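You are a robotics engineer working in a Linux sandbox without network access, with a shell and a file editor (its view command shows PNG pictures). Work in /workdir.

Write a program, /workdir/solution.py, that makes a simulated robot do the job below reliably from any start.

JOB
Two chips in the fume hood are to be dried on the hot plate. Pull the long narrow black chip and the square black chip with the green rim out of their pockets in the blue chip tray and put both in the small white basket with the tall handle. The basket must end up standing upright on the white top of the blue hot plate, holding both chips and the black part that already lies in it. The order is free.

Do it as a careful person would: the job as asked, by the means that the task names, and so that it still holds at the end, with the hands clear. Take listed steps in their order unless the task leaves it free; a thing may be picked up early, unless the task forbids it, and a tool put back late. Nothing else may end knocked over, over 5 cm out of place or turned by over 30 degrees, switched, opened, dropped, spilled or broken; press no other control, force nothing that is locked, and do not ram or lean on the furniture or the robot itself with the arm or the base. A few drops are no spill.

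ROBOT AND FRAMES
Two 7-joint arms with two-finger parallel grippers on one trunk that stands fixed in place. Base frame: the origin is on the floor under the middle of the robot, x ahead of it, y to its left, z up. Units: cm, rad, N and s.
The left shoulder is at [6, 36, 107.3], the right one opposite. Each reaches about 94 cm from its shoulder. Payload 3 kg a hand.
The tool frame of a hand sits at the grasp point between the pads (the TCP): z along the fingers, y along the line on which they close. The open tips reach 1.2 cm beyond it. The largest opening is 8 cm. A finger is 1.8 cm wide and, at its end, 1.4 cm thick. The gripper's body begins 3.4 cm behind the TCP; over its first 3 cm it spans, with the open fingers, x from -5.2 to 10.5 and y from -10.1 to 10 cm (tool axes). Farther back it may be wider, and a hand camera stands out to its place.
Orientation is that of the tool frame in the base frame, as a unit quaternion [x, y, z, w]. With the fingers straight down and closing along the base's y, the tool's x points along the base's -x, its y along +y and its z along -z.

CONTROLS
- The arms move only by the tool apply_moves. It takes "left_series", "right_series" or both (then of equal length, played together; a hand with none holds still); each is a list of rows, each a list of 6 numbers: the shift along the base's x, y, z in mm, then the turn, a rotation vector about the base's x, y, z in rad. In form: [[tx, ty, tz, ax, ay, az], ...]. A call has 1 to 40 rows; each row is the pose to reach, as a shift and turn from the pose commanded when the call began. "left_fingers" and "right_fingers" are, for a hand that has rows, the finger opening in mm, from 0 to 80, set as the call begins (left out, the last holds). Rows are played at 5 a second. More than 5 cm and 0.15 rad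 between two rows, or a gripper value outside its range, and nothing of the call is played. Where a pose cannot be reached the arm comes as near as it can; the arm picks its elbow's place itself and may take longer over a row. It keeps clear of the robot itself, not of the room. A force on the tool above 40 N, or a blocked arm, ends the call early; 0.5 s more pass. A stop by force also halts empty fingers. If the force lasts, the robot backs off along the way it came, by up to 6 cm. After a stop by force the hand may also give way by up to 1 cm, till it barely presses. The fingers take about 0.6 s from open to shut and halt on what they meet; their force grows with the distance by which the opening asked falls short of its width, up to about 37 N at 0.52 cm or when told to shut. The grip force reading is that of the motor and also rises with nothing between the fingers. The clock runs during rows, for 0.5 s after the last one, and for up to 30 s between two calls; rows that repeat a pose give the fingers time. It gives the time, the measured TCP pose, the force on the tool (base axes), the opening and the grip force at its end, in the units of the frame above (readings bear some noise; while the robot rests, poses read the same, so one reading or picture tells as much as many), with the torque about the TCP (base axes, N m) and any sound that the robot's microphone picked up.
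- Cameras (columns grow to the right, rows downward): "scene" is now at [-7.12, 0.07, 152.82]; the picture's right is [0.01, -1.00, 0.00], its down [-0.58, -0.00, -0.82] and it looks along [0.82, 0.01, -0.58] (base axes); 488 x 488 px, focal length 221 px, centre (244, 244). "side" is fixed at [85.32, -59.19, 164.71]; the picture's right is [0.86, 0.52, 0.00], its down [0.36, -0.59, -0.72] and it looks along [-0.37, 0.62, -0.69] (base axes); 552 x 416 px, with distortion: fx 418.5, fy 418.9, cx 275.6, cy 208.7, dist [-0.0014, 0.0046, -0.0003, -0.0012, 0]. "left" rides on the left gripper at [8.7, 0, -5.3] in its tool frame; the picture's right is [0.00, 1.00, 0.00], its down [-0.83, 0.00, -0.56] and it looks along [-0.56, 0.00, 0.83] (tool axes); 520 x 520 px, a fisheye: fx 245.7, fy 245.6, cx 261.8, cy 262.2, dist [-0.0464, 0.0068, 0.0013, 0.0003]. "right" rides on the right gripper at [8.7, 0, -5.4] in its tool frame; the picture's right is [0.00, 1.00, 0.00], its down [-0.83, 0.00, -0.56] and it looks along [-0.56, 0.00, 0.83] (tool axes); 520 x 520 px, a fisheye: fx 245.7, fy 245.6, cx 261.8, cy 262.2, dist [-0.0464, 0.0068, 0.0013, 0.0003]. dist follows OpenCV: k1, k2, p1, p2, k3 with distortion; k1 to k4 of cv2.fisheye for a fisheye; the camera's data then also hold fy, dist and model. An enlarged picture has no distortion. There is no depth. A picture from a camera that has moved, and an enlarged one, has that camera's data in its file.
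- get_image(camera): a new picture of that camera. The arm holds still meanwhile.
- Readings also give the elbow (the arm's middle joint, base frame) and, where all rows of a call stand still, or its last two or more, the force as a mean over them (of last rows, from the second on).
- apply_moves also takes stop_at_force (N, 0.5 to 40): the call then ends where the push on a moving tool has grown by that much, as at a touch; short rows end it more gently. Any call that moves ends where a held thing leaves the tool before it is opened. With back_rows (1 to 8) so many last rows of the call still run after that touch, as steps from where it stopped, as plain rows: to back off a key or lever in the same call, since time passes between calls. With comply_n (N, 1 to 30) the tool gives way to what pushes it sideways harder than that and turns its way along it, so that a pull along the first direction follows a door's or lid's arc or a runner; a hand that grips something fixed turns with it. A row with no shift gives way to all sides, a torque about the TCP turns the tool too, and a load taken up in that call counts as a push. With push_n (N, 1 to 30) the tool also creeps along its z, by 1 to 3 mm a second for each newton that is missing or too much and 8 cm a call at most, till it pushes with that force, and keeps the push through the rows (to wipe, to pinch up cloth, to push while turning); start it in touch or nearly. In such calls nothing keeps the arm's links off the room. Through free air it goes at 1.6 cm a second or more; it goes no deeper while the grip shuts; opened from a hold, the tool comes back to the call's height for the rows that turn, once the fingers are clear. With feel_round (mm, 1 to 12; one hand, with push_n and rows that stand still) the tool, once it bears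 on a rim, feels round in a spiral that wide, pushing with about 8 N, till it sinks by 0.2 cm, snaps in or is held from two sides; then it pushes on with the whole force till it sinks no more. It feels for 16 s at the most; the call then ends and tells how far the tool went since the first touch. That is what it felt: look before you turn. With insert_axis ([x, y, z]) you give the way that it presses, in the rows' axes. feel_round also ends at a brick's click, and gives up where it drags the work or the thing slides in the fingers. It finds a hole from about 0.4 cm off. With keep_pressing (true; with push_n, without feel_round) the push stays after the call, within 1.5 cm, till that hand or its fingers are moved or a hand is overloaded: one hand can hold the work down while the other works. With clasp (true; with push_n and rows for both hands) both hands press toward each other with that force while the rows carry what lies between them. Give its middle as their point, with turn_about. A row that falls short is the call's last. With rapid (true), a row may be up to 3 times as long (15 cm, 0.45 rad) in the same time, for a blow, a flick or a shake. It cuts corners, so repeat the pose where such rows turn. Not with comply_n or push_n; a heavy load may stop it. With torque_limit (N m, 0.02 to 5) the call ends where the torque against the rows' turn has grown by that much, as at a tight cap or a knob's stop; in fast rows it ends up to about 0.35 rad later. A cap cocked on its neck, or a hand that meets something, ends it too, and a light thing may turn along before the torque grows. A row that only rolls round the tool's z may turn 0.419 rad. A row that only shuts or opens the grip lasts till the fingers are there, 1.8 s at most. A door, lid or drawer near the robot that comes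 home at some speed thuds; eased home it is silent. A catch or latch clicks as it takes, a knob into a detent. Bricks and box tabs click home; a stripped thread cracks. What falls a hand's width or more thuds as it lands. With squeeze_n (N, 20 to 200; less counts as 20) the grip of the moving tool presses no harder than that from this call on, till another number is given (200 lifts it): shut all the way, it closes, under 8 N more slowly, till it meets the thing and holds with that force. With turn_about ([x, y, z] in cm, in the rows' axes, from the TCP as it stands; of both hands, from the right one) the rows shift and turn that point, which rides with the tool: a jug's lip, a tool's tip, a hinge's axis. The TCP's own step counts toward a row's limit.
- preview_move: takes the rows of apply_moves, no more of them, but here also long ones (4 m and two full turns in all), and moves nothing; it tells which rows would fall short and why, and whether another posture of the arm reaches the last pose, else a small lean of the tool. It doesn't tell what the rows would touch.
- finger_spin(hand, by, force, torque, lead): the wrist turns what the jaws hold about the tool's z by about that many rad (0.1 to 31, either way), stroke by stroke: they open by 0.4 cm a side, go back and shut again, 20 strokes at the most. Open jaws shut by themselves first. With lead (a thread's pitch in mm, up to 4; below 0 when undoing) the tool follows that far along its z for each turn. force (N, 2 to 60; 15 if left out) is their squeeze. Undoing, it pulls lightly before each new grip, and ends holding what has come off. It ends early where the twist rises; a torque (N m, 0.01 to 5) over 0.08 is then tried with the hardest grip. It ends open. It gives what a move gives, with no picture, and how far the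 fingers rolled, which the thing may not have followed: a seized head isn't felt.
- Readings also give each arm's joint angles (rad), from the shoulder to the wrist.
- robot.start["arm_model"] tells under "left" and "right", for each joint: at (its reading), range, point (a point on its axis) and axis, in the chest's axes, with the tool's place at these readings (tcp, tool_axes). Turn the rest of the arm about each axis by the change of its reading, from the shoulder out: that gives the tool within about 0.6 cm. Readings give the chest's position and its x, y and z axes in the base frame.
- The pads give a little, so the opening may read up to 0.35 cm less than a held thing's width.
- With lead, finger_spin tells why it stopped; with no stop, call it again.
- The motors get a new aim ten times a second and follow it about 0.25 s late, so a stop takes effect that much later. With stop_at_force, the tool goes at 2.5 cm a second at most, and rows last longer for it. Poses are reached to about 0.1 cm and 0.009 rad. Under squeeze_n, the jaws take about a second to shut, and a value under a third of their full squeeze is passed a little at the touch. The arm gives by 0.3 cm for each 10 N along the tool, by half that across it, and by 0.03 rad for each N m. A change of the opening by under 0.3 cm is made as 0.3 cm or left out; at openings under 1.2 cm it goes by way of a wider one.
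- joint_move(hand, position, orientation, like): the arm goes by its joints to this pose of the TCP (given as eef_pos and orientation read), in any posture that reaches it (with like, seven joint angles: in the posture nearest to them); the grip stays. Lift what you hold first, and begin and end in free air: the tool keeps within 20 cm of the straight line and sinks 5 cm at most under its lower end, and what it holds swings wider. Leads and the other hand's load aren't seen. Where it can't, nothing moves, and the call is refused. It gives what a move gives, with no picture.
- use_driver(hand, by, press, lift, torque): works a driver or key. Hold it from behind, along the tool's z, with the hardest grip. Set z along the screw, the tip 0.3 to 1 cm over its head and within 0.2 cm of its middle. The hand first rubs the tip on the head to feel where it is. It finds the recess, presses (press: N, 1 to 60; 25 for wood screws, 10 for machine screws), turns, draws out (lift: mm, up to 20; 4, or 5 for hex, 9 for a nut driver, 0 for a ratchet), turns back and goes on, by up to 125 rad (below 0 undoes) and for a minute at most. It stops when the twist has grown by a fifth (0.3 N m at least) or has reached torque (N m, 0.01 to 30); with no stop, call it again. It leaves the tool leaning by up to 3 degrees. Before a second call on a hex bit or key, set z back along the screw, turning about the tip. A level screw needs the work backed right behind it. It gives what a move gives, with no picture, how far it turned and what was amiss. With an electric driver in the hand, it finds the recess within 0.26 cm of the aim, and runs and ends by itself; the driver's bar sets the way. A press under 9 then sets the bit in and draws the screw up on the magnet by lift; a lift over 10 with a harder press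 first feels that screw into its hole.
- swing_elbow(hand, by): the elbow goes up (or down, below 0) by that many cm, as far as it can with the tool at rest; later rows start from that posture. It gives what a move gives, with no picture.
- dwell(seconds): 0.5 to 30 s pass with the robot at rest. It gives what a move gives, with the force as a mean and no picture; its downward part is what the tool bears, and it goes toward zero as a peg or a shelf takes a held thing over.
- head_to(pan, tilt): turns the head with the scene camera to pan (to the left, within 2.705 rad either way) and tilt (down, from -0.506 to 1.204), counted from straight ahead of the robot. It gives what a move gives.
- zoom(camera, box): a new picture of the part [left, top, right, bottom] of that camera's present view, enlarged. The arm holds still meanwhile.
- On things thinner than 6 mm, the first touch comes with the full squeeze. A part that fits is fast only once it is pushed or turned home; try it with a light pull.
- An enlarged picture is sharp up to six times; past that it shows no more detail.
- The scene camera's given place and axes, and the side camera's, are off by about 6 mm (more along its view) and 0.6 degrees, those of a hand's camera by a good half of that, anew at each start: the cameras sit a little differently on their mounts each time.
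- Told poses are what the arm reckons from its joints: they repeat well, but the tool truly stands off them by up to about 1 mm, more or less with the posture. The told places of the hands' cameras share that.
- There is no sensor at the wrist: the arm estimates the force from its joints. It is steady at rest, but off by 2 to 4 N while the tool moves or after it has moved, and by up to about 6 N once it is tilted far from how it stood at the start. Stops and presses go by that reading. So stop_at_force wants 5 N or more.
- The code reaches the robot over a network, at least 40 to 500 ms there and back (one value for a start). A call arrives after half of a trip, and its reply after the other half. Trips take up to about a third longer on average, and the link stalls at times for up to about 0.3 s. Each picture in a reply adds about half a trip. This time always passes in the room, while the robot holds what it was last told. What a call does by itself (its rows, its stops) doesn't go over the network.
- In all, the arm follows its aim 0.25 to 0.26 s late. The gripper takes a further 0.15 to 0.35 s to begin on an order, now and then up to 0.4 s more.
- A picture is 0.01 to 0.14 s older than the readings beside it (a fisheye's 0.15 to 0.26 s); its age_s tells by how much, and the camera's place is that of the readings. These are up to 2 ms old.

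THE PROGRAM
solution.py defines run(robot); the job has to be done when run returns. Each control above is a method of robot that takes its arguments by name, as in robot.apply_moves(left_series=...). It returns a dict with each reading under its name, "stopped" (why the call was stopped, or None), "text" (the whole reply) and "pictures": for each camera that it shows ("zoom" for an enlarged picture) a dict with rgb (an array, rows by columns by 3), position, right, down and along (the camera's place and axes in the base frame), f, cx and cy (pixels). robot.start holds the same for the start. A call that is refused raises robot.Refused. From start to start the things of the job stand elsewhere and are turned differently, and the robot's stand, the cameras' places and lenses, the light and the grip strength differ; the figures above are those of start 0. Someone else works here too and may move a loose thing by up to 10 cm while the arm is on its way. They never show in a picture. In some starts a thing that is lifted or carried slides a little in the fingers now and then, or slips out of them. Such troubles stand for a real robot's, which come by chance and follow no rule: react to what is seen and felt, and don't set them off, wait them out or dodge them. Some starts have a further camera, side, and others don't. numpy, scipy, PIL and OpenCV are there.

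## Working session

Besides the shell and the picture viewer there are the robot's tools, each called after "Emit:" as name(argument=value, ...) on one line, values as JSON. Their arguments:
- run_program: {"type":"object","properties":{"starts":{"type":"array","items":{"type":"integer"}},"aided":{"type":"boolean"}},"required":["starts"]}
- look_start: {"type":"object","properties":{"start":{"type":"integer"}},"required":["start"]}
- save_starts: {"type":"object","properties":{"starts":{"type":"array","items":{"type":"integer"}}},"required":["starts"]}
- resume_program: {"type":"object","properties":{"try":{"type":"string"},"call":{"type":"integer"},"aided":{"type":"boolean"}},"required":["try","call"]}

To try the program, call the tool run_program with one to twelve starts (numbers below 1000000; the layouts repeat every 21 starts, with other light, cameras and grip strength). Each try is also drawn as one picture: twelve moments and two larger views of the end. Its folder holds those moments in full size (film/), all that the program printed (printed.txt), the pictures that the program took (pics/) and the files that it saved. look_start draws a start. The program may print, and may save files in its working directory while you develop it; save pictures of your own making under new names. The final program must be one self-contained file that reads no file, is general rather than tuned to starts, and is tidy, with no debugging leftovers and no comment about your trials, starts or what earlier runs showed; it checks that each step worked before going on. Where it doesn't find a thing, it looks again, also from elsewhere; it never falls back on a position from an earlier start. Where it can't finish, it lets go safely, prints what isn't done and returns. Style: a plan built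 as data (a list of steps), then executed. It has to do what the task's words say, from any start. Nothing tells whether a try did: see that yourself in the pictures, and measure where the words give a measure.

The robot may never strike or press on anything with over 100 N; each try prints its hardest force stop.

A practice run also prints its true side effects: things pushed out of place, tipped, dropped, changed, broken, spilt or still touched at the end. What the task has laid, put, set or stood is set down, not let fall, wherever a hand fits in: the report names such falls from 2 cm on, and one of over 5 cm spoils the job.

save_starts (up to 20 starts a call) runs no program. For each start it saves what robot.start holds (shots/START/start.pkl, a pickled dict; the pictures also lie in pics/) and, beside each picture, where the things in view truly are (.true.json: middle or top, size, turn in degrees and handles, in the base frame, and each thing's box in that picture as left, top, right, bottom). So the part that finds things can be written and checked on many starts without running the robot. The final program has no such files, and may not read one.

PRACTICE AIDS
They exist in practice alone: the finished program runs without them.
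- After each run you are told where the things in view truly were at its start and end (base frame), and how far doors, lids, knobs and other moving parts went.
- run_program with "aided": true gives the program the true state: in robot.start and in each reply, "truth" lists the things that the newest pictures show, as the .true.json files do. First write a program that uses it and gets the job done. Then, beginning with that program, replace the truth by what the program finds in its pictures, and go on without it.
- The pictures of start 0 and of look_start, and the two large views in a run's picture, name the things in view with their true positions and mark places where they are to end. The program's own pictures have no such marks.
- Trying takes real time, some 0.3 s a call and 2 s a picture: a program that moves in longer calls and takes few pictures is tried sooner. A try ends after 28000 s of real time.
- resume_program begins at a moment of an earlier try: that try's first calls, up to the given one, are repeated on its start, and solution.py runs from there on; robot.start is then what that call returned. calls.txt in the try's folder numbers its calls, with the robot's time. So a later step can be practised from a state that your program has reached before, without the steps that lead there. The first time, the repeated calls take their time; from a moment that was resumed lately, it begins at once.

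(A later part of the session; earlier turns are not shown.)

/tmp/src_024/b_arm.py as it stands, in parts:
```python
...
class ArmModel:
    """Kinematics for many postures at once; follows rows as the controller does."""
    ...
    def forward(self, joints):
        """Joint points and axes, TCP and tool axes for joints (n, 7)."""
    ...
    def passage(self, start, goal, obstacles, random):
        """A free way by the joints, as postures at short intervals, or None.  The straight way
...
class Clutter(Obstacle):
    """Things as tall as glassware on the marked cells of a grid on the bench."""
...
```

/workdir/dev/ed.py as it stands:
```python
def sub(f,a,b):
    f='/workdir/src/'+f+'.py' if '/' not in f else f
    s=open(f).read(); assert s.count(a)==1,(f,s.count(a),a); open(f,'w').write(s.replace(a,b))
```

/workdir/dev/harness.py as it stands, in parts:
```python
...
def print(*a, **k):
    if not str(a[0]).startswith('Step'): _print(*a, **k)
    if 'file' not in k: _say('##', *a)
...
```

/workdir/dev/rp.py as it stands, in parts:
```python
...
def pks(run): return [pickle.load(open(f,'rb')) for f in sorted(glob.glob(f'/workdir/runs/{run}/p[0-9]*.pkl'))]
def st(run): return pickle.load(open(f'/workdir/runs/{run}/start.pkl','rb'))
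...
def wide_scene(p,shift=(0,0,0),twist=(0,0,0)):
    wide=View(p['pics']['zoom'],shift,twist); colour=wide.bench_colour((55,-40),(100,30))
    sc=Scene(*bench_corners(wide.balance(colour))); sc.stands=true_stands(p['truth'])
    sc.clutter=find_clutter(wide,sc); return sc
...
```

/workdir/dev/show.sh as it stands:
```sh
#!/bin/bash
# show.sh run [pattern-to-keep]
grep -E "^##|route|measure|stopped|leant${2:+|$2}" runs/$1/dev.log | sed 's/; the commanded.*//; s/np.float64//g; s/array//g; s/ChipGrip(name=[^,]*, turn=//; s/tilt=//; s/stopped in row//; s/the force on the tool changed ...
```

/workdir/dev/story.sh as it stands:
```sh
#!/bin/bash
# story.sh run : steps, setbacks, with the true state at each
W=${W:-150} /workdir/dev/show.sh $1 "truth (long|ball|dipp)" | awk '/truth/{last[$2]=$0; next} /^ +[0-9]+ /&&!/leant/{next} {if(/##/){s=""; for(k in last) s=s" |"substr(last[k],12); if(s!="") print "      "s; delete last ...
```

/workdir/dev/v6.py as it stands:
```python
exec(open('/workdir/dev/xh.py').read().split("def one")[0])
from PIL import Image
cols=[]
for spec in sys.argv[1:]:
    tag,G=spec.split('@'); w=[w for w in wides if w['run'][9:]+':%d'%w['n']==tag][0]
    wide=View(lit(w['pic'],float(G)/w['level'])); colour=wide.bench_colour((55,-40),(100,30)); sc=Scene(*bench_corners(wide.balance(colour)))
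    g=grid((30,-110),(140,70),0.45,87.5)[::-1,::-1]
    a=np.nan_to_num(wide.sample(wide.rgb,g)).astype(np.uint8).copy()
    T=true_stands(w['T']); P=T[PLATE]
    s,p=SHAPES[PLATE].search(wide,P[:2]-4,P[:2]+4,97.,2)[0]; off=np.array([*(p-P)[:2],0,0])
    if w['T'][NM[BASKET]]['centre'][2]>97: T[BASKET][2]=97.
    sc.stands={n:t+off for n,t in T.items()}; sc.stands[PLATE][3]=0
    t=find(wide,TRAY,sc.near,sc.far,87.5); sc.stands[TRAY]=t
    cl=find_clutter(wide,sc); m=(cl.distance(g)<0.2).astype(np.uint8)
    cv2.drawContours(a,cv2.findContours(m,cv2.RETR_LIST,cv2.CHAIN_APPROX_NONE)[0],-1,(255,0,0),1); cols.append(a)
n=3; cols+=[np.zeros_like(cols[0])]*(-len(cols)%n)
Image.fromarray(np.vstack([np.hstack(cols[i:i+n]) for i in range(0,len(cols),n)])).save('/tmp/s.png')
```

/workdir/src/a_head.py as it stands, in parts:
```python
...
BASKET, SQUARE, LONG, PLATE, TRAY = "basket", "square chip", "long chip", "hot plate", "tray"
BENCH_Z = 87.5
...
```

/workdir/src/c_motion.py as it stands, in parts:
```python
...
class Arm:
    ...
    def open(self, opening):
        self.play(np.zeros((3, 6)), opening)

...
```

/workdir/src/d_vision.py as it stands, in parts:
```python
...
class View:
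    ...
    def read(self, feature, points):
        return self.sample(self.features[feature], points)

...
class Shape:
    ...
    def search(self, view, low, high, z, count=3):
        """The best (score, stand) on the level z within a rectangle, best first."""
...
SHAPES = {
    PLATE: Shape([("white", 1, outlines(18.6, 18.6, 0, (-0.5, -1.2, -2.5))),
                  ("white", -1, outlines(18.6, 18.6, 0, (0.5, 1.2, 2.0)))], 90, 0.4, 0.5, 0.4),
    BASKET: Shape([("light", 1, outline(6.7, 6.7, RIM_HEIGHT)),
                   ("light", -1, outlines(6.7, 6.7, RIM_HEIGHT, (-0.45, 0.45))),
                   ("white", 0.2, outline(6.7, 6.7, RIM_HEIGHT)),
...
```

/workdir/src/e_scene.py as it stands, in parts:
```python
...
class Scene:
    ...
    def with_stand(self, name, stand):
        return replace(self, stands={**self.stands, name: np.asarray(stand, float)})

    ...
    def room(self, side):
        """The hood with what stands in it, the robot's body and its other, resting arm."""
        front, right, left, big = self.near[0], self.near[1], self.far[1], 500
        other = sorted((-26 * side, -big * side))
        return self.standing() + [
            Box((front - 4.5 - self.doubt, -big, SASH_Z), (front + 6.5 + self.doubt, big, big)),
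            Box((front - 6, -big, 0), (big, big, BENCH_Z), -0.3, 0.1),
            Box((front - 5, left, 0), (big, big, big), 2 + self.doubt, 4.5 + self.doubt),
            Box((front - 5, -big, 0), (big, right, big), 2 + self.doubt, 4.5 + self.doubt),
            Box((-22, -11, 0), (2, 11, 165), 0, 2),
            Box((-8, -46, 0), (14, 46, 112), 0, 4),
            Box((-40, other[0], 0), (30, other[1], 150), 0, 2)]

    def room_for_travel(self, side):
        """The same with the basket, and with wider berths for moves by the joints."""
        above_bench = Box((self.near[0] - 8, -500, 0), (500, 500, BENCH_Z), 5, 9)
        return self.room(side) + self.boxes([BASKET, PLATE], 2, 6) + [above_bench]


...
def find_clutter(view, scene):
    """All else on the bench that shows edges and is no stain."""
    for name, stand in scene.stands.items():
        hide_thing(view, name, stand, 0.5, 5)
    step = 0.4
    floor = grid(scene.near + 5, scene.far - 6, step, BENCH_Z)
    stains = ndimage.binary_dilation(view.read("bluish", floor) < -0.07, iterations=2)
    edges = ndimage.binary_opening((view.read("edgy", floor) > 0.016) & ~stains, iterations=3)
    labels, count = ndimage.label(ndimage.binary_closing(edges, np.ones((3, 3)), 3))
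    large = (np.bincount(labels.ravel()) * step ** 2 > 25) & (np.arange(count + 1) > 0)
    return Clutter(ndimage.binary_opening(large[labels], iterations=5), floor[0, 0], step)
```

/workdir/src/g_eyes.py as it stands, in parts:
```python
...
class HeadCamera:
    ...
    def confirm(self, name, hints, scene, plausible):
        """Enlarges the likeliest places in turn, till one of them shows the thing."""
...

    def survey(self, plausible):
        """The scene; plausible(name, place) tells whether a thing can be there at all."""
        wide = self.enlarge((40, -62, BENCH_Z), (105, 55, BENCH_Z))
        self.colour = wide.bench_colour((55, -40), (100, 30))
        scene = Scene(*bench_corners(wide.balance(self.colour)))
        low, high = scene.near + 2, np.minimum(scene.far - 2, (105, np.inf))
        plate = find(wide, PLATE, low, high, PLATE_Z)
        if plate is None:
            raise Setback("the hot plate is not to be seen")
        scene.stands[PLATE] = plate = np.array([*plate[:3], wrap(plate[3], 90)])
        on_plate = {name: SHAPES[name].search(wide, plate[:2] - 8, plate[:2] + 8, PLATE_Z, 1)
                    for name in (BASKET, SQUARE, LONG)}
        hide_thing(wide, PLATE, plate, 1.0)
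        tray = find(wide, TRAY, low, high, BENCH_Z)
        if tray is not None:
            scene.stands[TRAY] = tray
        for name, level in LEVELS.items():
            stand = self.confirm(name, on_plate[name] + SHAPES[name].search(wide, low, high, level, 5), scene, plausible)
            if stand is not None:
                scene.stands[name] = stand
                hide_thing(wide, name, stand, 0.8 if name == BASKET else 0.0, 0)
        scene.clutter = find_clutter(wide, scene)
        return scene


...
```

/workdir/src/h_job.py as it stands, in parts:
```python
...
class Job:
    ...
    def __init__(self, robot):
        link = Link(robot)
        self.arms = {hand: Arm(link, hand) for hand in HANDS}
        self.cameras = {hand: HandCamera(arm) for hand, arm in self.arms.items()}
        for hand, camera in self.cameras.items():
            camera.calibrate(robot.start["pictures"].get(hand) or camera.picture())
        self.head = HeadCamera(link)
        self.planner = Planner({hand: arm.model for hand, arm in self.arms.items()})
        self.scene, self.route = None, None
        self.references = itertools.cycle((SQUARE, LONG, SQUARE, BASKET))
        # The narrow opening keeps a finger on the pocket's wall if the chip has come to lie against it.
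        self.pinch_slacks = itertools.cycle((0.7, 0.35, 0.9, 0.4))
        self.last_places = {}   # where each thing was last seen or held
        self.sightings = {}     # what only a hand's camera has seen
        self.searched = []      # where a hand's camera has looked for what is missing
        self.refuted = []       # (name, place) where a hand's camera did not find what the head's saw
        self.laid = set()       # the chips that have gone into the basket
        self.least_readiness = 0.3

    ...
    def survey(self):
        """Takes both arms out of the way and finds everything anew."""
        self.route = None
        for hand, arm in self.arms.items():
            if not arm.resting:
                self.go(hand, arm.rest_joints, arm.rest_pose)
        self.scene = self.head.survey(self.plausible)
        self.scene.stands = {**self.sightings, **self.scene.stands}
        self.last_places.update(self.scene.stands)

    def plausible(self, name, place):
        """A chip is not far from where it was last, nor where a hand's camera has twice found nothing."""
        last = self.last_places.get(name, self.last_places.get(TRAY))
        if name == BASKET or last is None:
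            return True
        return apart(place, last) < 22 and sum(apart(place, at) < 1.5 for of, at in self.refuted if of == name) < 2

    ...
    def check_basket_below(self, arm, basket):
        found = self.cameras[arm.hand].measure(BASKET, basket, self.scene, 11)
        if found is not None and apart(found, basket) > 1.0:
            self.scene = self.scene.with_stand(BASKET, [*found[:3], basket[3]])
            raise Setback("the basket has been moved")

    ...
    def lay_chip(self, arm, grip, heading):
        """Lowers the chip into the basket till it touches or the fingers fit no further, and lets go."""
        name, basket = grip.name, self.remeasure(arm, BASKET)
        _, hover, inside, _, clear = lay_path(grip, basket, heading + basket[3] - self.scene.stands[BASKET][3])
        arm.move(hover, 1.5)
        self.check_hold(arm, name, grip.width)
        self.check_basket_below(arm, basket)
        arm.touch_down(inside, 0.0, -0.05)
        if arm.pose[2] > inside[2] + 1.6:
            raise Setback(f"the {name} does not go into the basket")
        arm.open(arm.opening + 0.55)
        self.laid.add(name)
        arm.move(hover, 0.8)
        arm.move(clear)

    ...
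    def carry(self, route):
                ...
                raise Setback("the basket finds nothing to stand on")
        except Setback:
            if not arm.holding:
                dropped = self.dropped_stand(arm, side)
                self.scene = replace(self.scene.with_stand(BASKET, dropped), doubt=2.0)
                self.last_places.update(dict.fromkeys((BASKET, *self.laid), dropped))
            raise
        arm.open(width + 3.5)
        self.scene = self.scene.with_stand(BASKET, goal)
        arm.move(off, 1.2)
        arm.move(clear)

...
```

View /tmp/s.png

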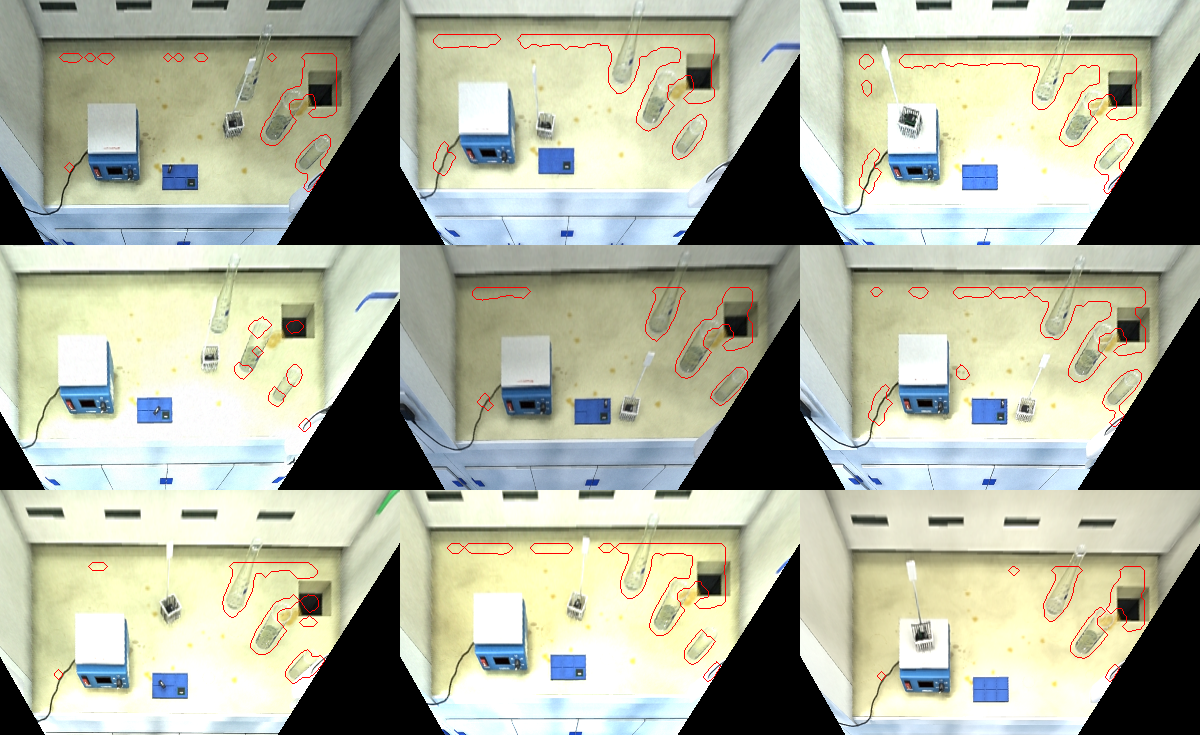

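```bash
cd /workdir && cat > /tmp/e.py <<'E'
exec(open('/workdir/dev/ed.py').read())
sub('e_scene','''view.read("bluish", floor) < -0.07,''','''view.read("bluish", floor) < -0.07 - 0.15 * view.glare,''')
E
python3 /tmp/e.py; python3 dev/v6.py 100:9@1.5 100:661@1.5 58:100@1.5 62:9@1.3 49:9@1.5 101:131@1; for s in 101 102 103 104; do echo == $s; dev/story.sh 026_start$s | grep -v "measure.*basket found \[" ; done
```

```text
== 101
 | bk [69.4, -18.6, 95.2] 23.0 tilt 0 | sq [47.5, -16.0, 88.1] -90.0 tilt 0 | lg [54.2, -9.9, 88.5] 82.0 tilt 5
> check the head's camera against a hand's
 route left (0, 0, 10, 17) m 1.00
 !! joint_move was refused: it found no way there; nothing moved
> check the head's camera against a hand's
 route left (-40, 0, 10, 17) m 1.00
 measure left long chip found [54.3 -9.93 87.9 84.36] ERR [ 0.1 -0.03 2.36]
> lay the long chip in the basket
 route left (180, 0), -20, False) m 0.59
 measure left long chip found [54.29 -9.87 87.9 85.14] ERR [0.09 0.03 3.14]
 | lg [59.3, -14.3, 99.9] 128.0 tilt 7
## DROP chip0
 | lg [60.7, -15.5, 100.3] 144.0 tilt 10
 !! what the left hand held has slipped out
> look closer for what is missing
 route left (0, 20, 10, 17) m 1.00
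 measure left long chip found [ 62.94 -14.47 87.9 135. ] ERR [ 2.24 1.03 -9. ]
> lay the long chip in the basket
 route left (180, 25.0), -20, False) m 0.94
 measure left long chip found [ 63.04 -13.96 87.9 137.61] ERR [ 2.34 1.54 -6.39]
 | lg [63.4, -14.3, 93.1] -42.0 tilt 180
## DROP chip0
 | lg [63.4, -14.8, 87.9] -45.0 tilt 180
 !! what the left hand held has slipped out
> look closer for what is missing
 route left (0, 20, 10, 17) m 1.00
 measure left long chip found None ERR None
> lay the square chip in the basket
 route left (0, 0), -20, False) m 0.77
 measure left square chip found [ 47.48 -16.06 87.9 0. ] ERR [-0.02 -0.06 0. ]
 | sq [64.3, -18.8, 100.8] -88.0 tilt 31
## DROP chip1
 | sq [69.7, -19.6, 89.5] 99.0 tilt 0
 !! what the left hand held has slipped out
> look closer for what is missing
 route left (0, 40, 10, 17) m 1.00
 measure left square chip found None ERR None
> stand the basket on the hot plate
 route right (([59.95, 17.2 , 97. , 22.11]), 90, 50, (0.0)) m 1.00
 | bk [60.1, 17.2, 104.7] 22.0 tilt 0 | sq [60.4, 16.2, 99.0] 99.0 tilt 0
> stand the basket within easy reach
 route right (([67. , -7.5 , 87.5 , 12.53]), 90, 50, (-8.114846256247972)) m 1.00
 | bk [67.1, -7.7, 95.2] 13.0 tilt 0 | sq [67.2, -8.7, 89.5] 90.0 tilt 0
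> lay the long chip in the basket
 route left (270, 25.0), 0, False) m 0.61
 measure left long chip found [ 63.14 -15.24 87.9 132. ] ERR [-0.26 -0.44 -3. ]
 | sq [67.2, -8.8, 89.5] 89.0 tilt 0 | lg [67.5, -7.0, 90.1] -78.0 tilt 180
> stand the basket on the hot plate
 route right (([59.95, 17.2 , 97. , 12. ]), 90, 35, (0.0)) m 1.00
 | bk [60.0, 17.1, 104.7] 12.0 tilt 0 | sq [60.2, 16.1, 99.0] 88.0 tilt 0 | lg [60.6, 18.6, 99.4] -77.0 tilt 161
## Done: the basket stands on the hot plate with both chips.
== 102
 | bk [72.8, -19.0, 95.2] -32.0 tilt 0 | sq [47.5, -11.0, 88.1] -90.0 tilt 0 | lg [50.3, -6.8, 88.6] -116.0 tilt 11
> check the head's camera against a hand's
 route left (0, 0, 10, 17) m 0.97
 measure left square chip found [ 47.46 -10.89 87.9 -1.14] ERR [-0.04 0.11 -1.14]
> lay the long chip in the basket
 route left (0, 0), 0, False) m 0.81
 measure left long chip found [50.34 -6.73 87.9 64.86] ERR [0.04 0.07 0.86]
 | sq [47.5, -10.9, 88.1] -90.0 tilt 0 | lg [60.2, -11.7, 100.0] -163.0 tilt 9
## DROP chip0
 | lg [66.4, -15.1, 87.9] 81.0 tilt 0
 !! what the left hand held has slipped out
> lay the long chip in the basket
 route left (270, 25.0), 0, False) m 0.73
 measure left long chip found [ 66.34 -15.04 87.9 80.61] ERR [-0.06 0.06 -0.39]
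 | lg [66.4, -15.1, 93.2] 81.0 tilt 0
## DROP chip1
 | lg [66.3, -15.1, 87.9] 79.0 tilt 0
 !! what the left hand held has slipped out
> lay the long chip in the basket
 route left (270, 25.0), 0, False) m 0.78
 measure left long chip found [ 66.24 -15.04 87.9 79.14] ERR [-0.06 0.06 0.14]
 | lg [73.2, -19.2, 89.7] 85.0 tilt 0
> lay the square chip in the basket
 route left (270, 0), -20, False) m 1.00
 measure left square chip found [ 47.46 -10.95 87.9 0.39] ERR [-0.04 -0.05 0.39]
 | sq [47.5, -12.3, 88.3] -90.0 tilt 6
 !! what the left hand held has slipped out
> lay the square chip in the basket
 route left (0, 0), 0, False) m 0.92
 measure left square chip found [ 47.61 -12.37 87.9 0.75] ERR [ 0.11 -0.07 0.75]
 | sq [49.1, -12.2, 98.4] -87.0 tilt 0
## DROP chip1
 | sq [54.2, -13.1, 88.4] -92.0 tilt 0
 !! what the left hand held has slipped out
> lay the square chip in the basket
 route left (0, 0), 0, False) m 1.00
 measure left square chip found [ 54.39 -13.09 87.9 -2.61] ERR [ 0.19 0.01 -0.61]
 | sq [57.2, -12.7, 88.1] -97.0 tilt 12
 !! what the left hand held has slipped out
 | sq [57.4, -12.6, 88.1] -93.0 tilt 12
> lay the square chip in the basket
 route left (0, 0), 0, False) m 1.00
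 measure left square chip found [ 57.41 -12.62 87.9 86.64] ERR [ 0.01 -0.02 -0.36]
 !! the fingers do not hold the square chip
> lay the square chip in the basket
 route left (0, 0), 20, False) m 1.00
 measure left square chip found [ 57.39 -12.6 87.9 85.11] ERR [-0.01 -0. -1.89]
 | sq [71.7, -18.9, 90.1] -95.0 tilt 19 | lg [73.2, -19.1, 89.7] 85.0 tilt 0
> stand the basket on the hot plate
 route right (([59.85, 22.05, 97. , -1.11]), 90, 50, (30.0)) m 1.00
 | bk [59.9, 21.8, 104.7] -1.0 tilt 0 | sq [58.9, 21.3, 99.6] -65.0 tilt 19 | lg [60.4, 21.9, 99.2] 116.0 tilt 0
## Done: the basket stands on the hot plate with both chips.
== 103
 | bk [55.5, -35.3, 95.2] -135.0 tilt 0 | sq [47.5, -16.0, 88.1] -90.0 tilt 0 | lg [51.9, -9.5, 88.5] -46.0 tilt 6
> check the head's camera against a hand's
 route left (0, 0, 10, 17) m 1.00
 measure left square chip found [ 47.4 -15.94 87.9 -0.39] ERR [-0.1 0.06 -0.39]
> lay the long chip in the basket
 route left (180, 0), 40, False) m 0.77
 measure left long chip found [ 51.85 -9.53 87.9 134.25] ERR [-0.05 -0.03 0.25]
 | lg [55.5, -34.9, 91.6] -95.0 tilt 36
## DROP chip0
 | lg [55.2, -34.7, 89.7] -58.0 tilt 0
 !! what the left hand held has slipped out
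> look closer for what is missing
 route right (-40, 40, 10, 23) m 1.00
 measure right long chip found None ERR None
> lay the square chip in the basket
 route left (270, 0), 40, False) m 1.00
 measure left square chip found [ 47.37 -15.92 87.9 0. ] ERR [-0.13 0.08 0. ]
 | sq [56.1, -30.3, 101.0] -94.0 tilt 30
## DROP chip1
 | sq [54.6, -36.3, 89.9] -135.0 tilt 24 | lg [55.5, -34.4, 89.7] -54.0 tilt 0
 !! what the left hand held has slipped out
> look closer for what is missing
 route right (-40, 40, 10, 23) m 1.00
 measure right square chip found None ERR None
> stand the basket on the hot plate
 route right (([ 59.05, 16.75, 97. , -75. ]), 180, 50, (60.0)) m 0.76
 | bk [59.0, 16.9, 104.7] -74.0 tilt 0 | sq [59.5, 15.6, 99.4] -74.0 tilt 24 | lg [58.2, 17.4, 99.2] 8.0 tilt 0
## Done: the basket stands on the hot plate with both chips.
== 104
 | bk [64.6, -31.6, 95.2] -10.0 tilt 0 | sq [62.5, -21.0, 88.1] -90.0 tilt 0 | lg [67.8, -21.7, 88.3] 0.0 tilt 0
> check the head's camera against a hand's
 route right (40, 0, 10, 17) m 0.91
 measure right square chip found [ 62.58 -20.81 87.9 -0.39] ERR [ 0.08 0.19 -0.39]
> lay the long chip in the basket
 route right (270, 25.0), 0, False) m 0.42
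 measure right long chip found [ 68.04 -21.71 87.9 0. ] ERR [ 0.24 -0.01 0. ]
 | sq [62.6, -21.0, 88.1] -90.0 tilt 0 | lg [61.1, -31.0, 100.9] 80.0 tilt 0
## DROP chip1
 | lg [64.6, -32.9, 89.7] 74.0 tilt 180
 !! what the right hand held has slipped out
> look closer for what is missing
 route right (0, 20, 10, 23) m 1.00
 measure right long chip found None ERR None
> lay the square chip in the basket
 route left (270, 25.0), -40, False) m 1.00
 measure left square chip found [ 62.51 -20.87 87.9 0. ] ERR [-0.09 0.13 0. ]
 | sq [63.4, -21.1, 88.1] -90.0 tilt 0
 !! the fingers do not hold the square chip
 | sq [63.4, -21.0, 88.1] -90.0 tilt 0
> lay the square chip in the basket
 route left (270, 25.0), -40, False) m 1.00
 measure left square chip found [ 63.36 -20.89 87.9 0.39] ERR [-0.04 0.11 0.39]
 | sq [64.4, -31.6, 91.5] -50.0 tilt 19
## DROP chip1
 | sq [63.7, -30.5, 90.1] -31.0 tilt 20 | lg [64.5, -33.0, 89.7] 77.0 tilt 180
 !! what the left hand held has slipped out
> look closer for what is missing
 route right (0, 20, 10, 23) m 1.00
 measure right square chip found None ERR None
> stand the basket on the hot plate
 route right (([ 74.4 , 12.6 , 97. , -10.14]), 90, 50, (0.0)) m 0.98
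 | bk [64.5, -31.6, 97.8] -10.0 tilt 0 | sq [63.6, -30.4, 92.6] -31.0 tilt 20 | lg [64.5, -32.9, 92.3] 77.0 tilt 180
## DROP basket
 | bk [65.4, -28.3, 95.6] -6.0 tilt 5 | sq [64.1, -26.7, 90.3] -17.0 tilt 20 | lg [65.9, -29.0, 90.0] 86.0 tilt 175
 !! what the right hand held has slipped out
> stand the basket on the hot plate
 route right (([74.4 , 12.6 , 97. , -8.25]), 90, 50, (0.0)) m 0.77
 | bk [74.5, 12.6, 104.7] -9.0 tilt 0 | sq [73.0, 13.6, 99.3] -9.0 tilt 20 | lg [75.1, 11.3, 99.2] 83.0 tilt 180
## Done: the basket stands on the hot plate with both chips.
```

View /tmp/s.png

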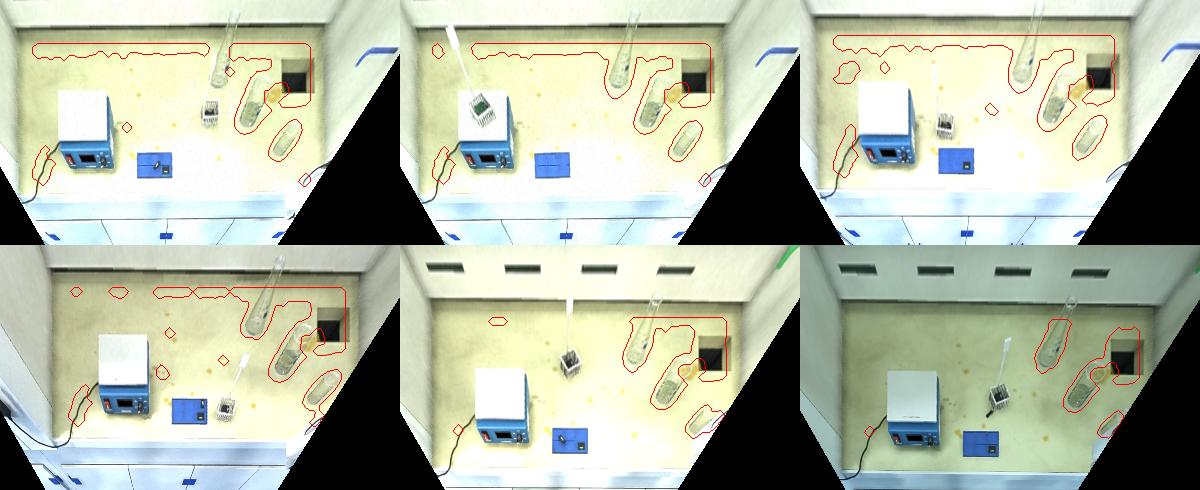

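```bash
cd /workdir && cat > /tmp/e.py <<'E'
exec(open('/workdir/dev/ed.py').read())
sub('e_scene','''    labels, count = ndimage.label(ndimage.binary_closing(edges, np.ones((3, 3)), 3))
    large = (np.bincount(labels.ravel()) * step ** 2 > 25) & (np.arange(count + 1) > 0)
    return Clutter(ndimage.binary_opening(large[labels], iterations=5), floor[0, 0], step)
''','''    blobs = ndimage.binary_opening(ndimage.binary_closing(edges, np.ones((3, 3)), 3), iterations=5)
    labels, _ = ndimage.label(blobs)
    return Clutter(blobs & (np.bincount(labels.ravel())[labels] * step ** 2 > 35), floor[0, 0], step)
''')
sub('e_scene','''        """The hood with what stands in it, the robot's body and its other, resting arm."""
        front, right, left, big = self.near[0], self.near[1], self.far[1], 500
''','''        """The hood with what stands in it, the robot's body and its other, resting arm.
        A basket that is not to be seen may stand anywhere, so the arm then keeps above it."""
        front, right, left, big = self.near[0], self.near[1], self.far[1], 500
        floor = BENCH_Z if BASKET in self.stands else BENCH_Z + 17
''')
sub('e_scene','(big, big, BENCH_Z), -0.3, 0.1),','(big, big, floor), -0.3, 0.1),')
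sub('g_eyes','''    def survey(self, plausible):
        """The scene; plausible(name, place) tells whether a thing can be there at all."""
''','''    def survey(self, sightings, plausible):
        """The scene.  Earlier sightings hold for what does not show now, and
        plausible(name, place) tells whether a thing can be at a place at all."""
''')
sub('g_eyes','''            stand = self.confirm(name, on_plate[name] + SHAPES[name].search(wide, low, high, level, 5), scene, plausible)
            if stand is not None:
''','''            hints = on_plate[name] + SHAPES[name].search(wide, low, high, level, 5)
            hints += [(0.3, sightings[name])] if name in sightings else []
            stand = self.confirm(name, hints, scene, plausible)
            if stand is None:
                stand = sightings.get(name)
            if stand is not None:
''')
sub('h_job','''        self.scene = self.head.survey(self.plausible)
        self.scene.stands = {**self.sightings, **self.scene.stands}
''','''        self.scene = self.head.survey(self.sightings, self.plausible)
''')
sub('h_job','''# what only a hand's camera has seen''','''# stands known from a hand's camera or from setting a thing down''')
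sub('h_job','''        self.check_basket_below(arm, basket)
        arm.touch_down''','''        self.check_basket_below(arm, basket)
        self.sightings[BASKET] = basket
        arm.touch_down''')
sub('h_job','''        self.scene = self.scene.with_stand(BASKET, goal)
''','''        self.sightings[BASKET] = self.scene.stands[BASKET] = goal
''')
E
python3 /tmp/e.py; python3 dev/v6.py 100:9@1.5 100:661@1.5 58:100@1.5 62:9@1.3 49:9@1.5 55:9@1; grep -n "joint_move was refused" -B6 runs/026_start101/dev.log | cut -c1-200; grep -n "joint_move was refused" -B4 runs/024_start59/dev.log | cut -c1-200; grep -c "refused" runs/02*/dev.log | grep -v :0
```

```text
11-      find basket zoom span 6 score 0.94 [ 69.42 -19.37  87.5   21.75]
12-      find square chip zoom span 6 score 1.06 [ 47.27 -16.6   87.9   -0.39]
13-      find long chip zoom span 6 score 0.78 [ 54.53 -10.6   87.9   75.  ]
14-    survey {'hot ': ([60.1, 16.6, 97.0, -1.1], [0.1, -0.4, -1]), 'tray': ([50.0, -11.5, 87.5, -0.8], None), 'bask': ([69.4, -19.4, 87.5, 21.8], [0.1, -0.7, -1]), 'squa': ([47.3, -16.6, 87.9, -0.4],
15-## Step: check the head's camera against a hand's
16-    route left (0, 0, 10, 17) margin 1.00 [ 1.28  0.63 -0.57  1.47  0.36  1.15  0.65] cpu 3
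17:## Setback: joint_move was refused: it found no way there; nothing moved
13-      find long chip zoom span 6 score 0.77 [ 53.99 -10.22  87.9   75.  ]
14-    survey {'hot ': ([58.9, 16.3, 97.0, 0.0], [-1.1, -0.7, 0]), 'tray': ([49.7, -11.2, 87.5, 0.4], None), 'bask': ([68.6, -18.7, 87.5, 22.5], [-0.7, -0.0, 0]), 'squa': ([47.1, -16.2, 87.9, 0.0], [-
15-## Step: check the head's camera against a hand's
16-    route left (0, 0, 10, 17) margin 1.00 [ 1.28  0.62 -0.57  1.49  0.35  1.14  0.65] cpu 3
17:## Setback: joint_move was refused: it found no way there; nothing moved
runs/024_start59/dev.log:1
runs/026_start101/dev.log:1
```

```bash
cd /workdir && sed -n 1,10p runs/026_start101/dev.log | cut -c1-160; sed -n 18,34p runs/026_start101/dev.log | grep -v -E "find|survey" | cut -c1-160; python3 - <<'E'
exec(open('/workdir/dev/rp.py').read())
run='026_start101'; S=st(run); P=pks(run); w=[p for p in P if p['control']=='zoom'][0]
sc=wide_scene(w); sc.stands[PLATE][3]=0; sc.doubt=2.5
m=ArmModel('left',S); q0=np.array(w['reading']['left_joint angles']); print(q0, w['reading']['left_eef_pos'])
way=m.passage(q0,np.array([1.28,0.63,-0.57,1.47,0.36,1.15,0.65]),sc.room_for_travel(1),np.random.default_rng(0))
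way=np.array(way); print(np.hstack([way,m.forward(way)[2]])); print(m.range.T)
E
```

```text
      truth long chip [54.2, -9.9, 88.5] 82.0 tilt 5
      truth dipping basket [69.4, -18.6, 95.2] 23.0 tilt 0
      truth ball grid chip [47.5, -16.0, 88.1] -90.0 tilt 0
      truth chip tray [50.0, -11.0, 87.8] -90.0 tilt 0
  3 apply l t=3.8 [23.95, 18.28, 124.13] F [-0.2, -1.5, -0.8] w 8.0 g 0.0   
  4 apply l t=6.4 [22.03, 41.97, 114.05] F [-1.4, -2.2, -0.2] w 8.0 g 0.0   
  6 apply r t=8.6 [23.94, -23.17, 133.3] F [-0.8, 0.7, -0.1] w 8.0 g 0.1   
  7 apply r t=11.2 [22.02, -41.94, 114.01] F [-1.8, 1.6, 1.8] w 8.0 g 0.1   
      find hot plate zoom span 65 score 0.89 [60.15 16.6  97.   -1.14]
      find tray zoom span 65 score 0.93 [ 50.   -11.55  87.5   -0.75]
  14 apply l t=18.1 [22.02, 41.98, 115.09] F [-0.8, -0.5, -2.7] w 8.0 g 0.0   
## Step: check the head's camera against a hand's
    route left (-40, 0, 10, 17) margin 1.00 [ 0.47  0.69  0.41  1.32 -0.27  1.19  0.2 ] cpu 6
  19 joint l t=24.9 [24.83, 31.79, 116.41] F [0.3, 0.0, -0.7] w 8.0 g 0.1   
  20 joint l t=26.8 [28.25, 16.9, 115.33] F [-0.1, 1.5, 1.8] w 8.0 g 0.0   
  21 joint l t=28.7 [32.79, -0.41, 110.05] F [0.5, -0.2, -0.3] w 8.0 g 0.1   
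      truth power module [69.3, -18.6, 88.6] 23.0 tilt 0
  22 joint l t=30.7 [40.93, -17.66, 97.16] F [-0.7, 0.0, 0.5] w 8.0 g 0.0   
  23 joint l t=32.3 [58.91, -14.28, 99.36] F [0.3, -1.7, 0.0] w 8.0 g 0.1   
    measure left long chip found [54.3  -9.93 87.9  84.36] ERR [ 0.1  -0.03  2.36]
[ 0.49 -1.52 -0.4   2.77 -0.41  1.86  0.34] [22.06, 41.95, 114.07]
[[  0.64  -1.07  -0.51   2.78  -0.24   2.03   0.43  18.59  37.53 107.81]
 [  0.91  -0.57  -0.42   2.57  -0.08   1.77   0.48  26.68  25.1  106.93]
 [  1.16  -0.1   -0.36   2.31   0.07   1.54   0.54  29.8    8.84 101.09]
 [  1.27   0.27  -0.41   1.93   0.22   1.34   0.59  37.67  -6.4   98.05]
 [  1.28   0.63  -0.57   1.47   0.36   1.15   0.65  52.76 -16.65  99.22]]
[[-2.86 -1.73 -2.86  0.1  -2.86 -0.58 -3.65]
 [ 2.86  1.73  2.86  3.04  2.86  3.12  2.08]]
```

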